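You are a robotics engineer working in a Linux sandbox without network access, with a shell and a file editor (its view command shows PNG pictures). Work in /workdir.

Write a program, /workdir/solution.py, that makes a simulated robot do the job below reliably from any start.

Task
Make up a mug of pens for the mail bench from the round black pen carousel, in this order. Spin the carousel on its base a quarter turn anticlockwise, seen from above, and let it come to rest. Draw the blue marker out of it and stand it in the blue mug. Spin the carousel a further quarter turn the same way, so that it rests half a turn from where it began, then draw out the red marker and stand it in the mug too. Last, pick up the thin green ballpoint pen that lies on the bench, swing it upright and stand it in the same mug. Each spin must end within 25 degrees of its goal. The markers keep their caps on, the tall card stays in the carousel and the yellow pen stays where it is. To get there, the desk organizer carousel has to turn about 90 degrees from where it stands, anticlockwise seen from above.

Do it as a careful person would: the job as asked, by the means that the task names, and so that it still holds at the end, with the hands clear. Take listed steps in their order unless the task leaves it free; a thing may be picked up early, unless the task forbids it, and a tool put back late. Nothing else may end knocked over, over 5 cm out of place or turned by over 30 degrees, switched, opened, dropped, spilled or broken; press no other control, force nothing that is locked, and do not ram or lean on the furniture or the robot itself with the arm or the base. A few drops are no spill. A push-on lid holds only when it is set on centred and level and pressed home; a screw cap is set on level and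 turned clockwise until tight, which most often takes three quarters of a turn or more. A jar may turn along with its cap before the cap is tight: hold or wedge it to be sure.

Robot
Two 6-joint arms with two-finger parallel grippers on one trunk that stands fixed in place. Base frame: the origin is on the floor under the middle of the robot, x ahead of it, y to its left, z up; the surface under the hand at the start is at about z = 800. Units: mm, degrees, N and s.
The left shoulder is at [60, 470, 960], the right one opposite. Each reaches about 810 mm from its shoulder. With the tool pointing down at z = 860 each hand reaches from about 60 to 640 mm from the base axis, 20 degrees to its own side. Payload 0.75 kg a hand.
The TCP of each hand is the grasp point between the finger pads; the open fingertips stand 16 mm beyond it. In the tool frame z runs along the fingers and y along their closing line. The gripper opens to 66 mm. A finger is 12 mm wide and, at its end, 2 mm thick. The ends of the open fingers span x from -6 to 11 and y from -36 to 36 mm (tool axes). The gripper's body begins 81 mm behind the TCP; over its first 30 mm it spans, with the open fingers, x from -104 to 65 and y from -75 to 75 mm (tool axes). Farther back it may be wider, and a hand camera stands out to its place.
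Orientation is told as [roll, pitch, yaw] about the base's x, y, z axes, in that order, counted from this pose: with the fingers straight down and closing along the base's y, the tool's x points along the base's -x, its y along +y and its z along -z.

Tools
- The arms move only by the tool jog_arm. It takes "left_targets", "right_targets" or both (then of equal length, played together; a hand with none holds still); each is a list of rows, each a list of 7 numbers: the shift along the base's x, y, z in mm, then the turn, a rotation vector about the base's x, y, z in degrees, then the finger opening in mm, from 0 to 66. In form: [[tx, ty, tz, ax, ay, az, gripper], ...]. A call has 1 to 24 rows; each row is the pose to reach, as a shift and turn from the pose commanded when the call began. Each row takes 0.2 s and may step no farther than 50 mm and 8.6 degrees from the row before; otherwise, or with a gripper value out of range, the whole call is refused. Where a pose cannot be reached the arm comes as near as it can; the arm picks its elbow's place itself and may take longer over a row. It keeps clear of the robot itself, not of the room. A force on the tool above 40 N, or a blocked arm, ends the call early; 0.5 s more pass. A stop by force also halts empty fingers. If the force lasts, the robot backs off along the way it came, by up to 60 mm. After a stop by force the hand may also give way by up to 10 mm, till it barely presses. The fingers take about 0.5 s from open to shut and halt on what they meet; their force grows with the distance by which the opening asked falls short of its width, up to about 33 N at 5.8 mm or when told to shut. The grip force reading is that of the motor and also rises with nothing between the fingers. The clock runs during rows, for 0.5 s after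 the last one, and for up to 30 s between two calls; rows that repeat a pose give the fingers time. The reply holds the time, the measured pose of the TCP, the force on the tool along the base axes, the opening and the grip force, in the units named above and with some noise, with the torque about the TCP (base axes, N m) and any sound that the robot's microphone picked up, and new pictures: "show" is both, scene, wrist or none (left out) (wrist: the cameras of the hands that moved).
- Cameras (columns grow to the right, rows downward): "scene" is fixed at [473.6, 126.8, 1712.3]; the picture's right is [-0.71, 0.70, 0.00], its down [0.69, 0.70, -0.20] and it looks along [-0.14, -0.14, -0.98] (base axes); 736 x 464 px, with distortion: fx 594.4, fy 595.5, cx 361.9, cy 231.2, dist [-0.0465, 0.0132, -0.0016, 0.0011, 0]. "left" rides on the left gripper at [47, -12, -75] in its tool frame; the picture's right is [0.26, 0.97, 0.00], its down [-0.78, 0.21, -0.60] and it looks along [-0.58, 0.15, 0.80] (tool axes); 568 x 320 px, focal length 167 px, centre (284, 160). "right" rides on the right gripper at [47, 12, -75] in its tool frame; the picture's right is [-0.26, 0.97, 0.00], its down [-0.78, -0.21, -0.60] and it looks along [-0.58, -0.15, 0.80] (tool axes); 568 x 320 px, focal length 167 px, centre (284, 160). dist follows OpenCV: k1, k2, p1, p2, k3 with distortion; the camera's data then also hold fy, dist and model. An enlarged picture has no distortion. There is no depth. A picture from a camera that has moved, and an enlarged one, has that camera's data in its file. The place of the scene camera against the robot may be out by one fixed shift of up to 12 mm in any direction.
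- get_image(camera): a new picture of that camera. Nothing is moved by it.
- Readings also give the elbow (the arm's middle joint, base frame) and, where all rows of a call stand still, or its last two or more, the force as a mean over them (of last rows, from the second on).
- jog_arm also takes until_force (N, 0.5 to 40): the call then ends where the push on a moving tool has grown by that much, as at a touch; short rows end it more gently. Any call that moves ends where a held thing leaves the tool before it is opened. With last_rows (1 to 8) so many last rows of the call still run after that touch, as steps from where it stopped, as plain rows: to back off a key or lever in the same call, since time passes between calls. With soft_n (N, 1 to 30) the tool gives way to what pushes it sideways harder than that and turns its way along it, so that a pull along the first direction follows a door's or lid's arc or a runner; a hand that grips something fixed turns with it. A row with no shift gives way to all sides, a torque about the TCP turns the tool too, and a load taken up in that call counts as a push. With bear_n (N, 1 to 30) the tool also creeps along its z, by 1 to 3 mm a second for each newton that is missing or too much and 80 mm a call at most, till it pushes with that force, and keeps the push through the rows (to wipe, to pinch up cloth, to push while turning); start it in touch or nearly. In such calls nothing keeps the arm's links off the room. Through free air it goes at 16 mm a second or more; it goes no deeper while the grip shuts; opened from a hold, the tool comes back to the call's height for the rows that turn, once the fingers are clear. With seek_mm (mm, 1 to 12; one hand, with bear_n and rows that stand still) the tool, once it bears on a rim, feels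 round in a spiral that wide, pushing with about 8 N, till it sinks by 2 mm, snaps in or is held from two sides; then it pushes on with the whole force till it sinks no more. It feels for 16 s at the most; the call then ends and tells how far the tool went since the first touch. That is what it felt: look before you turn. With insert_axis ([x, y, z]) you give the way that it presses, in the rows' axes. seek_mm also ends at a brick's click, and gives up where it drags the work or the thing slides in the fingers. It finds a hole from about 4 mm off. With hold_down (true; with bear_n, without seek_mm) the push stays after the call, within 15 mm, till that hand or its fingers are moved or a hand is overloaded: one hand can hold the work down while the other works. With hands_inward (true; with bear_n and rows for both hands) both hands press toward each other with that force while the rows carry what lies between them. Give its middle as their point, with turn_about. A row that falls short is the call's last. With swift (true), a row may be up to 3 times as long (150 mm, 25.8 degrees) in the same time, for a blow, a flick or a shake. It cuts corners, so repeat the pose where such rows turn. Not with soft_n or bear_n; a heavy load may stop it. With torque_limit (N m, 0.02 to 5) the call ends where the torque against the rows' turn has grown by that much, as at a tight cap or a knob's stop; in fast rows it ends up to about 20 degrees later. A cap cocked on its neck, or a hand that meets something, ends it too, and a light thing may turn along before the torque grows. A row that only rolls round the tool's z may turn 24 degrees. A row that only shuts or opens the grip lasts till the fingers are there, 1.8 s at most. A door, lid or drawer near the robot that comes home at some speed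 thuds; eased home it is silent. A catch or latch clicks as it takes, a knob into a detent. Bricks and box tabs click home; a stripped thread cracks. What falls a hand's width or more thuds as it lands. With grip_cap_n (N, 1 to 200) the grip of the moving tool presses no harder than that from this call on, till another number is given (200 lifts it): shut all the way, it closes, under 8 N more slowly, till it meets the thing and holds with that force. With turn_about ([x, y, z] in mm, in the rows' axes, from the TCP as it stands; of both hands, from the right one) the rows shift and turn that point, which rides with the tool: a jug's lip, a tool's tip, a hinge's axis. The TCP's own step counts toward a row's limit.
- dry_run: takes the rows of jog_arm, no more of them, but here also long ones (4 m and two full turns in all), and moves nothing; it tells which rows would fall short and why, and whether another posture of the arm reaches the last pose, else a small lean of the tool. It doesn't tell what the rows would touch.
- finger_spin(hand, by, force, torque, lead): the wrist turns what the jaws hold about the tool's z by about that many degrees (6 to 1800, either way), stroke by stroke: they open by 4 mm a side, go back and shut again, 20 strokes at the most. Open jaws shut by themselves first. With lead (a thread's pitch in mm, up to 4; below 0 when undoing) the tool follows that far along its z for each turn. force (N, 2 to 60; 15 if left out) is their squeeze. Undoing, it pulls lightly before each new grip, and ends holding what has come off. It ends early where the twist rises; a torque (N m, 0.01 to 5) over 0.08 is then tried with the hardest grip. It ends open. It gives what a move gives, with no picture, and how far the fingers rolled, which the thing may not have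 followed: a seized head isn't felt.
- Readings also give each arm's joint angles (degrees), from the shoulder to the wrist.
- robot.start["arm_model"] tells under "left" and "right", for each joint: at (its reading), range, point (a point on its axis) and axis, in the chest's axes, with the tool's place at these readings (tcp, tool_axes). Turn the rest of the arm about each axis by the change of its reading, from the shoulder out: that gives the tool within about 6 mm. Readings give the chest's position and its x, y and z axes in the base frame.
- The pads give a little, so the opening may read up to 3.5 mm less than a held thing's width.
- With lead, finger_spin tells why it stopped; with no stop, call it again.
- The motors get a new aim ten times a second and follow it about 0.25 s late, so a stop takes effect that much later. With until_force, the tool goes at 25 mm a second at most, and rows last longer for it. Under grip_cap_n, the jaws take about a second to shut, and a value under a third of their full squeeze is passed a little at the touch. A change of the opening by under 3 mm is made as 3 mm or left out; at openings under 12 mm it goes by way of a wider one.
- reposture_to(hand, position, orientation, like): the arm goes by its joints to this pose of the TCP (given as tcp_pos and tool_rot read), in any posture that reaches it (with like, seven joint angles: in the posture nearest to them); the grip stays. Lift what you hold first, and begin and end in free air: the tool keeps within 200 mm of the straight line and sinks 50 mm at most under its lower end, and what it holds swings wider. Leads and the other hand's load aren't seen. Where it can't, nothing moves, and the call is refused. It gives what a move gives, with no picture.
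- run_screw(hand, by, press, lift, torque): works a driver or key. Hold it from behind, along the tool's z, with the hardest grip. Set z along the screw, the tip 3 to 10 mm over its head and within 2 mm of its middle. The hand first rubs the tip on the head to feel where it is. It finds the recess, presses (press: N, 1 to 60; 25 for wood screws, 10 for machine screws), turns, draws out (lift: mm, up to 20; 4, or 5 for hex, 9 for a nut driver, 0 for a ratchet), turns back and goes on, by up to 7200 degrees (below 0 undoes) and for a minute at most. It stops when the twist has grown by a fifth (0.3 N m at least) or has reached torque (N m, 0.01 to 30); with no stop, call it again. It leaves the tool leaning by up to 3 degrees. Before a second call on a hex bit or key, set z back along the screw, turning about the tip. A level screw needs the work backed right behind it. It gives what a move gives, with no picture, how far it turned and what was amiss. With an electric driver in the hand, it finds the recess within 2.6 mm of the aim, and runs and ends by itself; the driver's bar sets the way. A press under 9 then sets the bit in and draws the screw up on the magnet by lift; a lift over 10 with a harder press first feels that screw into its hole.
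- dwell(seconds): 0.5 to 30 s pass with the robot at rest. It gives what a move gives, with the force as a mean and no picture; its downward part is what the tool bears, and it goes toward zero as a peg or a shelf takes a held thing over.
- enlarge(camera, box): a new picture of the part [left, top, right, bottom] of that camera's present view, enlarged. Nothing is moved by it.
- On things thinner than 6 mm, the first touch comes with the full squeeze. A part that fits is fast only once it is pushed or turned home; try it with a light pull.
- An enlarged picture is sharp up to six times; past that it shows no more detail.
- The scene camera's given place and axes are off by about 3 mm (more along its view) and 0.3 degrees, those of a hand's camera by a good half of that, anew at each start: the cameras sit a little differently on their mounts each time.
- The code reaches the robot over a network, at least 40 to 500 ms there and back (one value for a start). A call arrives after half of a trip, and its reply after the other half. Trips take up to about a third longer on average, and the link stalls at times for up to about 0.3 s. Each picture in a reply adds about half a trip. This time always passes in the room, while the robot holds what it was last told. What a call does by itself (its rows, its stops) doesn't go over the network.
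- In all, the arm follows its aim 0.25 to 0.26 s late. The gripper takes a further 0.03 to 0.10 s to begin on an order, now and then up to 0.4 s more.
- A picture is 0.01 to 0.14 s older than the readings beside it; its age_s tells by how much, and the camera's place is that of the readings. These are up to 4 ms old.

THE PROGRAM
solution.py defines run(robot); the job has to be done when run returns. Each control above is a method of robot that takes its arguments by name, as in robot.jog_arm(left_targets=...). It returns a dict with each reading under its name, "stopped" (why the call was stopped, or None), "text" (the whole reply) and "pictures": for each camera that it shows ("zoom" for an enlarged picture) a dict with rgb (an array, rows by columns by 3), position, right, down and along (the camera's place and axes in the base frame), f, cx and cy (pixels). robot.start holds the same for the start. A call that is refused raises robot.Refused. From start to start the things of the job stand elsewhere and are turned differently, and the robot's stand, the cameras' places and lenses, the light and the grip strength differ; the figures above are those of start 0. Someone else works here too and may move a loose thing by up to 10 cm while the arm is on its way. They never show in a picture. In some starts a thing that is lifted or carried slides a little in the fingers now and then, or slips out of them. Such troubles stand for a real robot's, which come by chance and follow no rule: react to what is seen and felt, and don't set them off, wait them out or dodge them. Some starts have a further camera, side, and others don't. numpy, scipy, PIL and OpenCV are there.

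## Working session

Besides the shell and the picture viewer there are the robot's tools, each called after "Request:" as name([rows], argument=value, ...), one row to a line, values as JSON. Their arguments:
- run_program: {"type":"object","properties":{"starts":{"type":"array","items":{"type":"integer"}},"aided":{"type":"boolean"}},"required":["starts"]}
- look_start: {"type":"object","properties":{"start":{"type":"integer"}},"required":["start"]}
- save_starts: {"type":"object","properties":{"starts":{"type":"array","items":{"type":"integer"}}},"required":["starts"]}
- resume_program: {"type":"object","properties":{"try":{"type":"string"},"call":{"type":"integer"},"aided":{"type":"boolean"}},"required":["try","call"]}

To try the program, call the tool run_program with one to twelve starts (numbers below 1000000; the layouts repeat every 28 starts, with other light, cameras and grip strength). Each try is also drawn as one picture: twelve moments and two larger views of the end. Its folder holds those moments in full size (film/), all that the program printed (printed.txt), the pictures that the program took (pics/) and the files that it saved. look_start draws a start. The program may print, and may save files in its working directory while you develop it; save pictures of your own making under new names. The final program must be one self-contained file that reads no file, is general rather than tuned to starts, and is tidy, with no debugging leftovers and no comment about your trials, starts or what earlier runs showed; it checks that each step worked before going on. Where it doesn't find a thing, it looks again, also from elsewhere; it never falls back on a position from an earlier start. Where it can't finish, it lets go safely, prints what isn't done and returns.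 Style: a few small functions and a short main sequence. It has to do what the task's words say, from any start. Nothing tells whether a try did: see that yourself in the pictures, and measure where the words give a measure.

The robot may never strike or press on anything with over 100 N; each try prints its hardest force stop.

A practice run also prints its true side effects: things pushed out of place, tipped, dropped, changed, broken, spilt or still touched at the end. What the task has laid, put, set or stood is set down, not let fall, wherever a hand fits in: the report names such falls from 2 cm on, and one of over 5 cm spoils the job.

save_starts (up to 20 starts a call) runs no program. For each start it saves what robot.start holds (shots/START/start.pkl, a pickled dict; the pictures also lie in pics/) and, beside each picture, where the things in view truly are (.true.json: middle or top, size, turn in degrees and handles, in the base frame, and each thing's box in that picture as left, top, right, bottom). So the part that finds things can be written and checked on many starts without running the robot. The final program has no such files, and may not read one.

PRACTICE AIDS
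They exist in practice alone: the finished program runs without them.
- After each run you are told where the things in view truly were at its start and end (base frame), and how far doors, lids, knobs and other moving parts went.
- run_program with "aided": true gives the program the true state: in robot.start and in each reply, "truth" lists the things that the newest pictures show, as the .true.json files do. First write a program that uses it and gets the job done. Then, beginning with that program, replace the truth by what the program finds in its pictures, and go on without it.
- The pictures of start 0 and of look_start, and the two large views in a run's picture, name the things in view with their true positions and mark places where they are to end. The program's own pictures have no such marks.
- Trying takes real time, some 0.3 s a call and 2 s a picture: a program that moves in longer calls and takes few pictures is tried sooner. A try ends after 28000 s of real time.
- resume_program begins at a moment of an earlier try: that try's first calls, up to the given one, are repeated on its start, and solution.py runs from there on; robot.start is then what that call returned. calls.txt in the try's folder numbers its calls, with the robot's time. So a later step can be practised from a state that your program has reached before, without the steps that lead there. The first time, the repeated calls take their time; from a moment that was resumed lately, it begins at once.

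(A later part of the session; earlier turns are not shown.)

Request:
run_program(starts=[783897,146977,461686,141464,300363,587438,825118,320703,272159,622072])

```text
start 783897: the program ran to its end; ended at 419 s after 234 calls; force stops 0; side effects: none; picture: runs/022_start783897/film.png
truly, at the start (base frame, mm): desk organizer carousel middle [558.0, -31.0, 900.0], turned to 0.0 degrees (shut 0.0, open 360.0); marker pen middle [590.0, 60.0, 914.0], turned 180.0 degrees; mug top [363.0, 228.0, 807.0], turned -160.0 degrees; marker pen middle [560.0, -120.0, 914.0], turned 180.0 degrees; ballpoint pen middle [272.0, 83.0, 805.0], turned 68.0 degrees; rate chart middle [499.0, -30.0, 999.0], turned 90.0 degrees; marker cap middle [560.0, -120.0, 1001.0], turned 180.0 degrees; ballpoint pen middle [297.0, -105.0, 805.0], turned -180.0 degrees; mug middle [346.0, 222.0, 847.0], turned -160.0 degrees; marker cap middle [590.0, 60.0, 1001.0], turned 180.0 degrees; desk organizer middle [530.0, -30.0, 810.0], turned 90.0 degrees; parcel middle [600.0, -290.0, 830.0], turned -94.0 degrees; mail bench middle drawer middle [441.0, 0.0, 675.0], slid to 0.0 (shut 0.0, open 357.0); envelope middle [370.0, -500.0, 801.0], turned 90.0 degrees
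truly, at the end (base frame, mm): desk organizer carousel middle [502.0, -30.0, 900.0], turned to 181.7 degrees (shut 0.0, open 360.0); marker pen middle [387.0, 237.0, 892.0], turned -68.0 degrees; mug top [363.0, 228.0, 807.0], turned -160.0 degrees; marker pen middle [385.0, 219.0, 889.0], turned 68.0 degrees; ballpoint pen middle [347.0, 232.0, 877.0], turned -49.0 degrees; marker cap middle [415.0, 251.0, 974.0], turned -68.0 degrees; marker cap middle [424.0, 229.0, 965.0], turned 68.0 degrees; envelope middle [370.0, -500.0, 801.0], turned 90.0 degrees; envelope middle [370.0, 600.0, 801.0], turned 90.0 degrees; mug middle [346.0, 222.0, 847.0], turned -160.0 degrees; ballpoint pen middle [297.0, -105.0, 805.0], turned -180.0 degrees; weighing dish middle [390.0, -700.0, 821.0], turned 90.0 degrees; parcel middle [610.0, -470.0, 835.0], turned -84.0 degrees
truly, parts that move: desk organizer carousel turns from 0 (shut) to 360 (open) degrees: 0 at the start, 0 to 181.7 on the way, 181.7 at the end; mail bench middle drawer slides from 0 (shut) to 357 (open) mm: 0 at the start, 0 to 0 on the way, 0 at the end; postage meter ink cover turns from 0 (shut) to 100 (open) degrees: -0 at the start, -0 to -0 on the way, -0 at the end; postage meter start key slides from 0 (shut) to 3 (open) mm: -0 at the start, -0 to -0 on the way, -0 at the end
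The carousel rests 92 degrees round from where it began.
The blue marker stands in the mug.
The carousel rests 180 degrees round from where it began.
The red marker stands in the mug.
The green pen stands in the mug.
The carousel rests 179 degrees round from where it began.
The job is done.

start 146977: the program ran to its end; ended at 408 s after 253 calls; force stops 0; side effects: none; picture: runs/022_start146977/film.png
truly, at the start (base frame, mm): desk organizer carousel middle [608.0, -31.0, 900.0], turned to 0.0 degrees (shut 0.0, open 360.0); marker pen middle [640.0, 60.0, 914.0], turned 180.0 degrees; mug top [444.0, 282.0, 807.0], turned -180.0 degrees; marker pen middle [610.0, -120.0, 914.0], turned 180.0 degrees; ballpoint pen middle [349.0, 152.0, 805.0], turned 62.0 degrees; rate chart middle [549.0, -30.0, 999.0], turned 90.0 degrees; ballpoint pen middle [347.0, -105.0, 805.0], turned -180.0 degrees; mug middle [426.0, 282.0, 847.0], turned -180.0 degrees; marker cap middle [610.0, -120.0, 1001.0], turned 180.0 degrees; marker cap middle [640.0, 60.0, 1001.0], turned 180.0 degrees; desk organizer middle [580.0, -30.0, 810.0], turned 90.0 degrees; mail bench middle drawer middle [491.0, 0.0, 675.0], slid to 0.0 (shut 0.0, open 357.0); parcel middle [650.0, -290.0, 830.0], turned -94.0 degrees; clipped report middle [640.0, 310.0, 801.0], turned -180.0 degrees
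truly, at the end (base frame, mm): desk organizer carousel middle [552.0, -28.0, 900.0], turned to 177.4 degrees (shut 0.0, open 360.0); marker pen middle [463.0, 274.0, 886.0], turned -30.0 degrees; mug top [444.0, 282.0, 807.0], turned -180.0 degrees; marker pen middle [454.0, 258.0, 893.0], turned 51.0 degrees; ballpoint pen middle [440.0, 293.0, 877.0], turned -174.0 degrees; marker cap middle [482.0, 252.0, 975.0], turned 51.0 degrees; envelope middle [420.0, -500.0, 801.0], turned 90.0 degrees; marker cap middle [508.0, 266.0, 961.0], turned -30.0 degrees; envelope middle [420.0, 600.0, 801.0], turned 90.0 degrees; mug middle [426.0, 282.0, 847.0], turned -180.0 degrees; ballpoint pen middle [347.0, -105.0, 805.0], turned -180.0 degrees
truly, parts that move: desk organizer carousel turns from 0 (shut) to 360 (open) degrees: 0 at the start, 0 to 177.4 on the way, 177.4 at the end; mail bench middle drawer slides from 0 (shut) to 357 (open) mm: 0 at the start, 0 to 0 on the way, 0 at the end; postage meter ink cover turns from 0 (shut) to 100 (open) degrees: -0 at the start, -0 to -0 on the way, -0 at the end; postage meter start key slides from 0 (shut) to 3 (open) mm: -0 at the start, -0 to -0 on the way, -0 at the end; postage meter zero key slides from 0 (shut) to 3 (open) mm: -0 at the start, -0 to -0 on the way, -0 at the end; postage meter clear key slides from 0 (shut) to 3 (open) mm: -0 at the start, -0 to -0 on the way, -0 at the end; mail bench left drawer slides from 0 (shut) to 357 (open) mm: 0 at the start, 0 to 0 on the way, 0 at the end
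The carousel rests 91 degrees round from where it began.
The blue marker stands in the mug.
The carousel rests 175 degrees round from where it began.
The red marker stands in the mug.
The green pen stands in the mug.
The carousel rests 177 degrees round from where it began.
The job is done.

start 461686: the program ran to its end; ended at 412 s after 245 calls; force stops 0; side effects: none; picture: runs/022_start461686/film.png
truly, at the start (base frame, mm): desk organizer carousel middle [558.0, -31.0, 900.0], turned to 0.0 degrees (shut 0.0, open 360.0); marker pen middle [590.0, 60.0, 914.0], turned -180.0 degrees; marker pen middle [560.0, -120.0, 914.0], turned -180.0 degrees; ballpoint pen middle [320.0, 101.0, 805.0], turned -81.0 degrees; weighing dish middle [390.0, -700.0, 821.0], turned 90.0 degrees; rate chart middle [499.0, -30.0, 999.0], turned 90.0 degrees; mug middle [363.0, 258.0, 847.0], turned 143.0 degrees; open mailing carton middle [390.0, -880.0, 835.0], turned -90.0 degrees; envelope middle [370.0, -500.0, 801.0], turned 90.0 degrees; marker cap middle [590.0, 60.0, 1001.0], turned -180.0 degrees; ballpoint pen middle [297.0, -105.0, 805.0], turned -180.0 degrees; seed packet middle [600.0, -660.0, 801.0], turned -90.0 degrees; seed packet middle [600.0, -750.0, 801.0], turned -94.0 degrees; marker cap middle [560.0, -120.0, 1001.0], turned -180.0 degrees; seed packet middle [600.0, -840.0, 801.0], turned -86.0 degrees; desk organizer middle [530.0, -30.0, 810.0], turned 90.0 degrees
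truly, at the end (base frame, mm): desk organizer carousel middle [502.0, -27.0, 900.0], turned to 175.9 degrees (shut 0.0, open 360.0); marker pen middle [402.0, 248.0, 893.0], turned -8.0 degrees; marker pen middle [395.0, 231.0, 890.0], turned 53.0 degrees; ballpoint pen middle [378.0, 245.0, 873.0], turned -30.0 degrees; marker cap middle [431.0, 255.0, 974.0], turned -8.0 degrees; marker cap middle [433.0, 231.0, 968.0], turned 53.0 degrees; envelope middle [370.0, -500.0, 801.0], turned 90.0 degrees; envelope middle [370.0, 600.0, 801.0], turned 90.0 degrees; mug middle [363.0, 258.0, 847.0], turned 143.0 degrees; ballpoint pen middle [297.0, -105.0, 805.0], turned -180.0 degrees; weighing dish middle [390.0, -700.0, 821.0], turned 90.0 degrees
truly, parts that move: desk organizer carousel turns from 0 (shut) to 360 (open) degrees: 0 at the start, 0 to 175.9 on the way, 175.9 at the end; mail bench middle drawer slides from 0 (shut) to 357 (open) mm: 0 at the start, 0 to 0 on the way, 0 at the end; postage meter start key slides from 0 (shut) to 3 (open) mm: -0 at the start, -0 to -0 on the way, -0 at the end; postage meter ink cover turns from 0 (shut) to 100 (open) degrees: -0 at the start, -0 to -0 on the way, -0 at the end; postage meter nine key slides from 0 (shut) to 3 (open) mm: -0 at the start, -0 to -0 on the way, -0 at the end; mail bench left drawer slides from 0 (shut) to 357 (open) mm: 0 at the start, 0 to 0 on the way, 0 at the end
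The carousel rests 88 degrees round from where it began.
The blue marker stands in the mug.
The carousel rests 178 degrees round from where it began.
The red marker stands in the mug.
The green pen stands in the mug.
The carousel rests 177 degrees round from where it began.
The job is done.

start 141464: the program ran to its end; ended at 354 s after 238 calls; force stops 0; side effects: none; picture: runs/022_start141464/film.png
truly, at the start (base frame, mm): desk organizer carousel middle [558.0, -31.0, 900.0], turned to 0.0 degrees (shut 0.0, open 360.0); marker pen middle [590.0, 60.0, 914.0], turned 180.0 degrees; mug top [423.0, 259.0, 807.0], turned -73.0 degrees; marker pen middle [560.0, -120.0, 914.0], turned 180.0 degrees; ballpoint pen middle [296.0, 22.0, 805.0], turned -92.0 degrees; rate chart middle [499.0, -30.0, 999.0], turned 90.0 degrees; ballpoint pen middle [297.0, -105.0, 805.0], turned -180.0 degrees; marker cap middle [560.0, -120.0, 1001.0], turned 180.0 degrees; desk organizer middle [530.0, -30.0, 810.0], turned 90.0 degrees; marker cap middle [590.0, 60.0, 1001.0], turned 180.0 degrees; mug middle [428.0, 242.0, 847.0], turned -73.0 degrees; parcel middle [600.0, -290.0, 830.0], turned -94.0 degrees; mail bench middle drawer middle [441.0, 0.0, 675.0], slid to 0.0 (shut 0.0, open 357.0); envelope middle [370.0, -500.0, 801.0], turned 90.0 degrees
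truly, at the end (base frame, mm): desk organizer carousel middle [502.0, -30.0, 900.0], turned to 182.1 degrees (shut 0.0, open 360.0); marker pen middle [444.0, 259.0, 886.0], turned -21.0 degrees; mug top [423.0, 259.0, 807.0], turned -73.0 degrees; marker pen middle [439.0, 275.0, 888.0], turned 74.0 degrees; ballpoint pen middle [442.0, 242.0, 875.0], turned -153.0 degrees; marker cap middle [479.0, 285.0, 965.0], turned 74.0 degrees; envelope middle [370.0, -500.0, 801.0], turned 90.0 degrees; marker cap middle [488.0, 268.0, 961.0], turned -21.0 degrees; envelope middle [370.0, 600.0, 801.0], turned 90.0 degrees; mug middle [428.0, 242.0, 847.0], turned -73.0 degrees; ballpoint pen middle [297.0, -105.0, 805.0], turned -180.0 degrees; weighing dish middle [390.0, -700.0, 821.0], turned 90.0 degrees; parcel middle [610.0, -470.0, 835.0], turned -84.0 degrees
truly, parts that move: desk organizer carousel turns from 0 (shut) to 360 (open) degrees: 0 at the start, 0 to 182.1 on the way, 182.1 at the end; mail bench middle drawer slides from 0 (shut) to 357 (open) mm: 0 at the start, 0 to 0 on the way, 0 at the end; postage meter clear key slides from 0 (shut) to 3 (open) mm: -0 at the start, -0 to -0 on the way, -0 at the end; postage meter ink cover turns from 0 (shut) to 100 (open) degrees: -0 at the start, -0 to -0 on the way, -0 at the end; postage meter start key slides from 0 (shut) to 3 (open) mm: -0 at the start, -0 to -0 on the way, -0 at the end; postage meter zero key slides from 0 (shut) to 3 (open) mm: -0 at the start, -0 to -0 on the way, -0 at the end
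The carousel rests 89 degrees round from where it began.
The blue marker stands in the mug.
The carousel rests 185 degrees round from where it began.
The red marker stands in the mug.
The green pen stands in the mug.
The carousel rests 186 degrees round from where it began.
The job is done.

start 300363: the program ran to its end; ended at 451 s after 263 calls; force stops 0; side effects: none; picture: runs/022_start300363/film.png
truly, at the start (base frame, mm): desk organizer carousel middle [558.0, 19.0, 900.0], turned to 0.0 degrees (shut 0.0, open 360.0); marker pen middle [590.0, 110.0, 914.0], turned -180.0 degrees; mug top [418.0, 343.0, 807.0], turned -173.0 degrees; ballpoint pen middle [301.0, 222.0, 805.0], turned 78.0 degrees; weighing dish middle [390.0, -650.0, 821.0], turned 90.0 degrees; open mailing carton middle [390.0, -830.0, 835.0], turned -90.0 degrees; envelope middle [370.0, -450.0, 801.0], turned 90.0 degrees; rate chart middle [499.0, 20.0, 999.0], turned 90.0 degrees; seed packet middle [600.0, -700.0, 801.0], turned -94.0 degrees; seed packet middle [600.0, -610.0, 801.0], turned -90.0 degrees; mug middle [400.0, 341.0, 847.0], turned -173.0 degrees; seed packet middle [600.0, -790.0, 801.0], turned -86.0 degrees; marker cap middle [590.0, 110.0, 1001.0], turned -180.0 degrees; seed packet middle [600.0, -880.0, 801.0], turned -86.0 degrees; parcel middle [610.0, -420.0, 835.0], turned -84.0 degrees; marker cap middle [560.0, -70.0, 1001.0], turned -180.0 degrees
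truly, at the end (base frame, mm): desk organizer carousel middle [502.0, 21.0, 900.0], turned to 180.6 degrees (shut 0.0, open 360.0); marker pen middle [438.0, 340.0, 886.0], turned -19.0 degrees; mug top [418.0, 343.0, 807.0], turned -173.0 degrees; marker pen middle [434.0, 323.0, 891.0], turned 56.0 degrees; ballpoint pen middle [436.0, 354.0, 874.0], turned 176.0 degrees; marker cap middle [469.0, 319.0, 970.0], turned 56.0 degrees; marker cap middle [483.0, 336.0, 960.0], turned -19.0 degrees; envelope middle [370.0, -450.0, 801.0], turned 90.0 degrees; mug middle [400.0, 341.0, 847.0], turned -173.0 degrees; envelope middle [370.0, 650.0, 801.0], turned 90.0 degrees; weighing dish middle [390.0, -650.0, 821.0], turned 90.0 degrees
truly, parts that move: desk organizer carousel turns from 0 (shut) to 360 (open) degrees: 0 at the start, 0 to 180.6 on the way, 180.6 at the end; postal scale tare key slides from 0 (shut) to 3 (open) mm: -0 at the start, -0 to -0 on the way, -0 at the end; mail bench middle drawer slides from 0 (shut) to 357 (open) mm: 0 at the start, 0 to 0 on the way, 0 at the end; mail bench left drawer slides from 0 (shut) to 357 (open) mm: 0 at the start, 0 to 0 on the way, 0 at the end; postage meter ink cover turns from 0 (shut) to 100 (open) degrees: -0 at the start, -0 to -0 on the way, -0 at the end; postage meter start key slides from 0 (shut) to 3 (open) mm: -0 at the start, -0 to -0 on the way, -0 at the end; postage meter zero key slides from 0 (shut) to 3 (open) mm: -0 at the start, -0 to -0 on the way, -0 at the end; postage meter clear key slides from 0 (shut) to 3 (open) mm: -0 at the start, -0 to -0 on the way, -0 at the end
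The carousel rests 86 degrees round from where it began.
The blue marker stands in the mug.
The carousel rests 182 degrees round from where it began.
The red marker stands in the mug.
The green pen stands in the mug.
The carousel rests 184 degrees round from where it began.
The job is done.

start 587438: the program ran to its end; ended at 426 s after 267 calls; force stops 0; side effects: none; picture: runs/022_start587438/film.png
truly, at the start (base frame, mm): desk organizer carousel middle [558.0, 19.0, 900.0], turned to 0.0 degrees (shut 0.0, open 360.0); marker pen middle [590.0, 110.0, 914.0], turned -180.0 degrees; mug top [416.0, 359.0, 807.0], turned -57.0 degrees; marker pen middle [560.0, -70.0, 914.0], turned -180.0 degrees; ballpoint pen middle [334.0, 192.0, 805.0], turned -97.0 degrees; rate chart middle [499.0, 20.0, 999.0], turned 90.0 degrees; ballpoint pen middle [297.0, -55.0, 805.0], turned -180.0 degrees; marker cap middle [560.0, -70.0, 1001.0], turned -180.0 degrees; mug middle [426.0, 344.0, 847.0], turned -57.0 degrees; marker cap middle [590.0, 110.0, 1001.0], turned -180.0 degrees; desk organizer middle [530.0, 20.0, 810.0], turned 90.0 degrees; clipped report middle [590.0, 360.0, 801.0], turned -180.0 degrees; parcel middle [600.0, -240.0, 830.0], turned -94.0 degrees; clipped report middle [590.0, 590.0, 801.0], turned 178.0 degrees; envelope middle [370.0, 650.0, 801.0], turned 90.0 degrees; envelope middle [370.0, -450.0, 801.0], turned 90.0 degrees
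truly, at the end (base frame, mm): desk organizer carousel middle [502.0, 21.0, 900.0], turned to 180.1 degrees (shut 0.0, open 360.0); marker pen middle [436.0, 357.0, 886.0], turned -33.0 degrees; mug top [416.0, 359.0, 807.0], turned -57.0 degrees; marker pen middle [432.0, 341.0, 890.0], turned 74.0 degrees; ballpoint pen middle [416.0, 370.0, 877.0], turned -88.0 degrees; marker cap middle [468.0, 338.0, 970.0], turned 74.0 degrees; marker cap middle [482.0, 354.0, 960.0], turned -33.0 degrees; envelope middle [370.0, -450.0, 801.0], turned 90.0 degrees; mug middle [426.0, 344.0, 847.0], turned -57.0 degrees; envelope middle [370.0, 650.0, 801.0], turned 90.0 degrees; weighing dish middle [390.0, -650.0, 821.0], turned 90.0 degrees; parcel middle [610.0, -420.0, 835.0], turned -84.0 degrees
truly, parts that move: desk organizer carousel turns from 0 (shut) to 360 (open) degrees: 0 at the start, 0 to 180.1 on the way, 180.1 at the end; postage meter zero key slides from 0 (shut) to 3 (open) mm: -0 at the start, -0 to -0 on the way, -0 at the end; mail bench left drawer slides from 0 (shut) to 357 (open) mm: 0 at the start, 0 to 0 on the way, 0 at the end; postage meter ink cover turns from 0 (shut) to 100 (open) degrees: -0 at the start, -0 to -0 on the way, -0 at the end; postage meter start key slides from 0 (shut) to 3 (open) mm: -0 at the start, -0 to -0 on the way, -0 at the end; postage meter clear key slides from 0 (shut) to 3 (open) mm: -0 at the start, -0 to -0 on the way, -0 at the end; mail bench middle drawer slides from 0 (shut) to 357 (open) mm: 0 at the start, 0 to 0 on the way, 0 at the end
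The carousel rests 91 degrees round from where it began.
The blue marker stands in the mug.
The carousel rests 181 degrees round from where it began.
The red marker stands in the mug.
The green pen stands in the mug.
The carousel rests 183 degrees round from where it began.
The job is done.

start 825118: the program ran to its end; ended at 370 s after 235 calls; force stops 0; side effects: none; picture: runs/022_start825118/film.png
truly, at the start (base frame, mm): desk organizer carousel middle [558.0, -31.0, 900.0], turned to 0.0 degrees (shut 0.0, open 360.0); marker pen middle [590.0, 60.0, 914.0], turned 180.0 degrees; mug top [368.0, 263.0, 807.0], turned 125.0 degrees; marker pen middle [560.0, -120.0, 914.0], turned 180.0 degrees; ballpoint pen middle [304.0, -8.0, 805.0], turned 68.0 degrees; rate chart middle [499.0, -30.0, 999.0], turned 90.0 degrees; ballpoint pen middle [297.0, -105.0, 805.0], turned -180.0 degrees; mug middle [358.0, 278.0, 847.0], turned 125.0 degrees; marker cap middle [560.0, -120.0, 1001.0], turned 180.0 degrees; marker cap middle [590.0, 60.0, 1001.0], turned 180.0 degrees; desk organizer middle [530.0, -30.0, 810.0], turned 90.0 degrees; parcel middle [600.0, -290.0, 830.0], turned -94.0 degrees; mail bench middle drawer middle [441.0, 0.0, 675.0], slid to 0.0 (shut 0.0, open 357.0); clipped report middle [590.0, 310.0, 801.0], turned -180.0 degrees; envelope middle [370.0, -500.0, 801.0], turned 90.0 degrees
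truly, at the end (base frame, mm): desk organizer carousel middle [502.0, -32.0, 900.0], turned to 185.0 degrees (shut 0.0, open 360.0); marker pen middle [388.0, 263.0, 886.0], turned -35.0 degrees; mug top [368.0, 263.0, 807.0], turned 125.0 degrees; marker pen middle [384.0, 247.0, 889.0], turned 75.0 degrees; ballpoint pen middle [382.0, 278.0, 872.0], turned -11.0 degrees; marker cap middle [434.0, 256.0, 961.0], turned -35.0 degrees; marker cap middle [425.0, 239.0, 965.0], turned 75.0 degrees; envelope middle [370.0, -500.0, 801.0], turned 90.0 degrees; envelope middle [370.0, 600.0, 801.0], turned 90.0 degrees; mug middle [358.0, 278.0, 847.0], turned 125.0 degrees; ballpoint pen middle [297.0, -105.0, 805.0], turned -180.0 degrees; weighing dish middle [390.0, -700.0, 821.0], turned 90.0 degrees
truly, parts that move: desk organizer carousel turns from 0 (shut) to 360 (open) degrees: 0 at the start, 0 to 185 on the way, 185 at the end; mail bench middle drawer slides from 0 (shut) to 357 (open) mm: 0 at the start, 0 to 0 on the way, 0 at the end; postage meter ink cover turns from 0 (shut) to 100 (open) degrees: -0 at the start, -0 to -0 on the way, -0 at the end; postage meter start key slides from 0 (shut) to 3 (open) mm: -0 at the start, -0 to -0 on the way, -0 at the end; postage meter zero key slides from 0 (shut) to 3 (open) mm: -0 at the start, -0 to -0 on the way, -0 at the end; mail bench left drawer slides from 0 (shut) to 357 (open) mm: 0 at the start, 0 to 0 on the way, 0 at the end
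The carousel rests 87 degrees round from where it began.
The blue marker stands in the mug.
The carousel rests 182 degrees round from where it began.
The red marker stands in the mug.
The green pen stands in the mug.
The carousel rests 181 degrees round from where it began.
The job is done.

start 320703: the program ran to its end; ended at 376 s after 252 calls; force stops 0; side effects: none; picture: runs/022_start320703/film.png
truly, at the start (base frame, mm): desk organizer carousel middle [608.0, -31.0, 900.0], turned to 0.0 degrees (shut 0.0, open 360.0); marker pen middle [640.0, 60.0, 914.0], turned -180.0 degrees; mug top [441.0, 273.0, 807.0], turned -98.0 degrees; marker pen middle [610.0, -120.0, 914.0], turned -180.0 degrees; ballpoint pen middle [311.0, 54.0, 805.0], turned -82.0 degrees; ballpoint pen middle [347.0, -105.0, 805.0], turned -180.0 degrees; rate chart middle [549.0, -30.0, 999.0], turned 90.0 degrees; marker cap middle [610.0, -120.0, 1001.0], turned -180.0 degrees; mug middle [438.0, 255.0, 847.0], turned -98.0 degrees; marker cap middle [640.0, 60.0, 1001.0], turned -180.0 degrees; desk organizer middle [580.0, -30.0, 810.0], turned 90.0 degrees; parcel middle [650.0, -290.0, 830.0], turned -94.0 degrees; envelope middle [420.0, -500.0, 801.0], turned 90.0 degrees; mail bench middle drawer middle [491.0, 0.0, 675.0], slid to 0.0 (shut 0.0, open 357.0); clipped report middle [640.0, 310.0, 801.0], turned -180.0 degrees; parcel middle [660.0, -470.0, 835.0], turned -84.0 degrees
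truly, at the end (base frame, mm): desk organizer carousel middle [552.0, -27.0, 900.0], turned to 176.0 degrees (shut 0.0, open 360.0); marker pen middle [460.0, 266.0, 886.0], turned -21.0 degrees; mug top [441.0, 273.0, 807.0], turned -98.0 degrees; marker pen middle [462.0, 283.0, 888.0], turned 52.0 degrees; ballpoint pen middle [432.0, 256.0, 877.0], turned 46.0 degrees; marker cap middle [503.0, 277.0, 965.0], turned 52.0 degrees; marker cap middle [505.0, 259.0, 960.0], turned -21.0 degrees; envelope middle [420.0, -500.0, 801.0], turned 90.0 degrees; envelope middle [420.0, 600.0, 801.0], turned 90.0 degrees; mug middle [438.0, 255.0, 847.0], turned -98.0 degrees; ballpoint pen middle [347.0, -105.0, 805.0], turned -180.0 degrees
truly, parts that move: desk organizer carousel turns from 0 (shut) to 360 (open) degrees: 0 at the start, 0 to 176 on the way, 176 at the end; mail bench middle drawer slides from 0 (shut) to 357 (open) mm: 0 at the start, 0 to 0 on the way, 0 at the end; postage meter zero key slides from 0 (shut) to 3 (open) mm: -0 at the start, -0 to -0 on the way, -0 at the end; postage meter ink cover turns from 0 (shut) to 100 (open) degrees: -0 at the start, -0 to -0 on the way, -0 at the end; postage meter start key slides from 0 (shut) to 3 (open) mm: -0 at the start, -0 to -0 on the way, -0 at the end; mail bench left drawer slides from 0 (shut) to 357 (open) mm: 0 at the start, 0 to 0 on the way, 0 at the end
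The carousel rests 89 degrees round from where it began.
The blue marker stands in the mug.
The carousel rests 177 degrees round from where it began.
The red marker stands in the mug.
The green pen stands in the mug.
The carousel rests 177 degrees round from where it began.
The job is done.

start 272159: the program ran to its end; ended at 442 s after 276 calls; force stops 0; side effects: none; picture: runs/022_start272159/film.png
truly, at the start (base frame, mm): desk organizer carousel middle [558.0, 19.0, 900.0], turned to 0.0 degrees (shut 0.0, open 360.0); marker pen middle [590.0, 110.0, 914.0], turned -180.0 degrees; marker pen middle [560.0, -70.0, 914.0], turned -180.0 degrees; ballpoint pen middle [287.0, 181.0, 805.0], turned 75.0 degrees; rate chart middle [499.0, 20.0, 999.0], turned 90.0 degrees; ballpoint pen middle [297.0, -55.0, 805.0], turned -180.0 degrees; marker cap middle [560.0, -70.0, 1001.0], turned -180.0 degrees; mug middle [435.0, 369.0, 847.0], turned 103.0 degrees; marker cap middle [590.0, 110.0, 1001.0], turned -180.0 degrees; desk organizer middle [530.0, 20.0, 810.0], turned 90.0 degrees; clipped report middle [590.0, 360.0, 801.0], turned -180.0 degrees; parcel middle [600.0, -240.0, 830.0], turned -94.0 degrees; envelope middle [370.0, -450.0, 801.0], turned 90.0 degrees; mail bench middle drawer middle [441.0, 50.0, 675.0], slid to 0.0 (shut 0.0, open 357.0)
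truly, at the end (base frame, mm): desk organizer carousel middle [502.0, 21.0, 900.0], turned to 180.6 degrees (shut 0.0, open 360.0); marker pen middle [463.0, 354.0, 891.0], turned -62.0 degrees; marker pen middle [459.0, 336.0, 890.0], turned 75.0 degrees; ballpoint pen middle [445.0, 366.0, 870.0], turned -159.0 degrees; marker cap middle [498.0, 359.0, 971.0], turned -62.0 degrees; envelope middle [370.0, -450.0, 801.0], turned 90.0 degrees; marker cap middle [495.0, 341.0, 969.0], turned 75.0 degrees; mug middle [435.0, 369.0, 847.0], turned 103.0 degrees; weighing dish middle [390.0, -650.0, 821.0], turned 90.0 degrees; envelope middle [370.0, 650.0, 801.0], turned 90.0 degrees; parcel middle [610.0, -420.0, 835.0], turned -84.0 degrees
truly, parts that move: desk organizer carousel turns from 0 (shut) to 360 (open) degrees: 0 at the start, 0 to 180.6 on the way, 180.6 at the end; mail bench middle drawer slides from 0 (shut) to 357 (open) mm: 0 at the start, 0 to 0 on the way, 0 at the end; postage meter ink cover turns from 0 (shut) to 100 (open) degrees: -0 at the start, -0 to -0 on the way, -0 at the end; postage meter start key slides from 0 (shut) to 3 (open) mm: -0 at the start, -0 to -0 on the way, -0 at the end; mail bench left drawer slides from 0 (shut) to 357 (open) mm: 0 at the start, 0 to 0 on the way, 0 at the end
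The carousel rests 91 degrees round from where it began.
The blue marker stands in the mug.
The carousel rests 180 degrees round from where it began.
The red marker stands in the mug.
The green pen stands in the mug.
The carousel rests 177 degrees round from where it began.
The job is done.

start 622072: the program ran to its end; ended at 367 s after 234 calls; force stops 0; side effects: none; picture: runs/022_start622072/film.png
truly, at the start (base frame, mm): desk organizer carousel middle [558.0, -31.0, 900.0], turned to 0.0 degrees (shut 0.0, open 360.0); marker pen middle [590.0, 60.0, 914.0], turned 180.0 degrees; mug top [414.0, 240.0, 807.0], turned 75.0 degrees; marker pen middle [560.0, -120.0, 914.0], turned 180.0 degrees; ballpoint pen middle [343.0, 139.0, 805.0], turned 92.0 degrees; rate chart middle [499.0, -30.0, 999.0], turned 90.0 degrees; marker cap middle [560.0, -120.0, 1001.0], turned 180.0 degrees; ballpoint pen middle [297.0, -105.0, 805.0], turned -180.0 degrees; desk organizer middle [530.0, -30.0, 810.0], turned 90.0 degrees; marker cap middle [590.0, 60.0, 1001.0], turned 180.0 degrees; mug middle [419.0, 257.0, 847.0], turned 75.0 degrees; parcel middle [600.0, -290.0, 830.0], turned -94.0 degrees; mail bench middle drawer middle [441.0, 0.0, 675.0], slid to 0.0 (shut 0.0, open 357.0); envelope middle [370.0, -500.0, 801.0], turned 90.0 degrees
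truly, at the end (base frame, mm): desk organizer carousel middle [502.0, -29.0, 900.0], turned to 179.6 degrees (shut 0.0, open 360.0); marker pen middle [433.0, 244.0, 887.0], turned -40.0 degrees; mug top [413.0, 239.0, 807.0], turned 75.0 degrees; marker pen middle [435.0, 226.0, 892.0], turned 49.0 degrees; ballpoint pen middle [411.0, 233.0, 875.0], turned -161.0 degrees; envelope middle [370.0, -500.0, 801.0], turned 90.0 degrees; marker cap middle [477.0, 242.0, 962.0], turned -40.0 degrees; marker cap middle [468.0, 221.0, 972.0], turned 49.0 degrees; envelope middle [370.0, 600.0, 801.0], turned 90.0 degrees; mug middle [418.0, 256.0, 847.0], turned 75.0 degrees; ballpoint pen middle [297.0, -105.0, 805.0], turned -180.0 degrees; weighing dish middle [390.0, -700.0, 821.0], turned 90.0 degrees; parcel middle [610.0, -470.0, 835.0], turned -84.0 degrees
truly, parts that move: desk organizer carousel turns from 0 (shut) to 360 (open) degrees: 0 at the start, 0 to 179.6 on the way, 179.6 at the end; mail bench middle drawer slides from 0 (shut) to 357 (open) mm: 0 at the start, 0 to 0 on the way, 0 at the end; postage meter clear key slides from 0 (shut) to 3 (open) mm: -0 at the start, -0 to -0 on the way, -0 at the end; postage meter ink cover turns from 0 (shut) to 100 (open) degrees: -0 at the start, -0 to -0 on the way, -0 at the end; postage meter start key slides from 0 (shut) to 3 (open) mm: -0 at the start, -0 to -0 on the way, -0 at the end; postage meter zero key slides from 0 (shut) to 3 (open) mm: -0 at the start, -0 to -0 on the way, -0 at the end
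The carousel rests 88 degrees round from where it began.
The blue marker stands in the mug.
The carousel rests 181 degrees round from where it began.
The red marker stands in the mug.
The green pen stands in the mug.
The carousel rests 181 degrees round from where it began.
The job is done.
```

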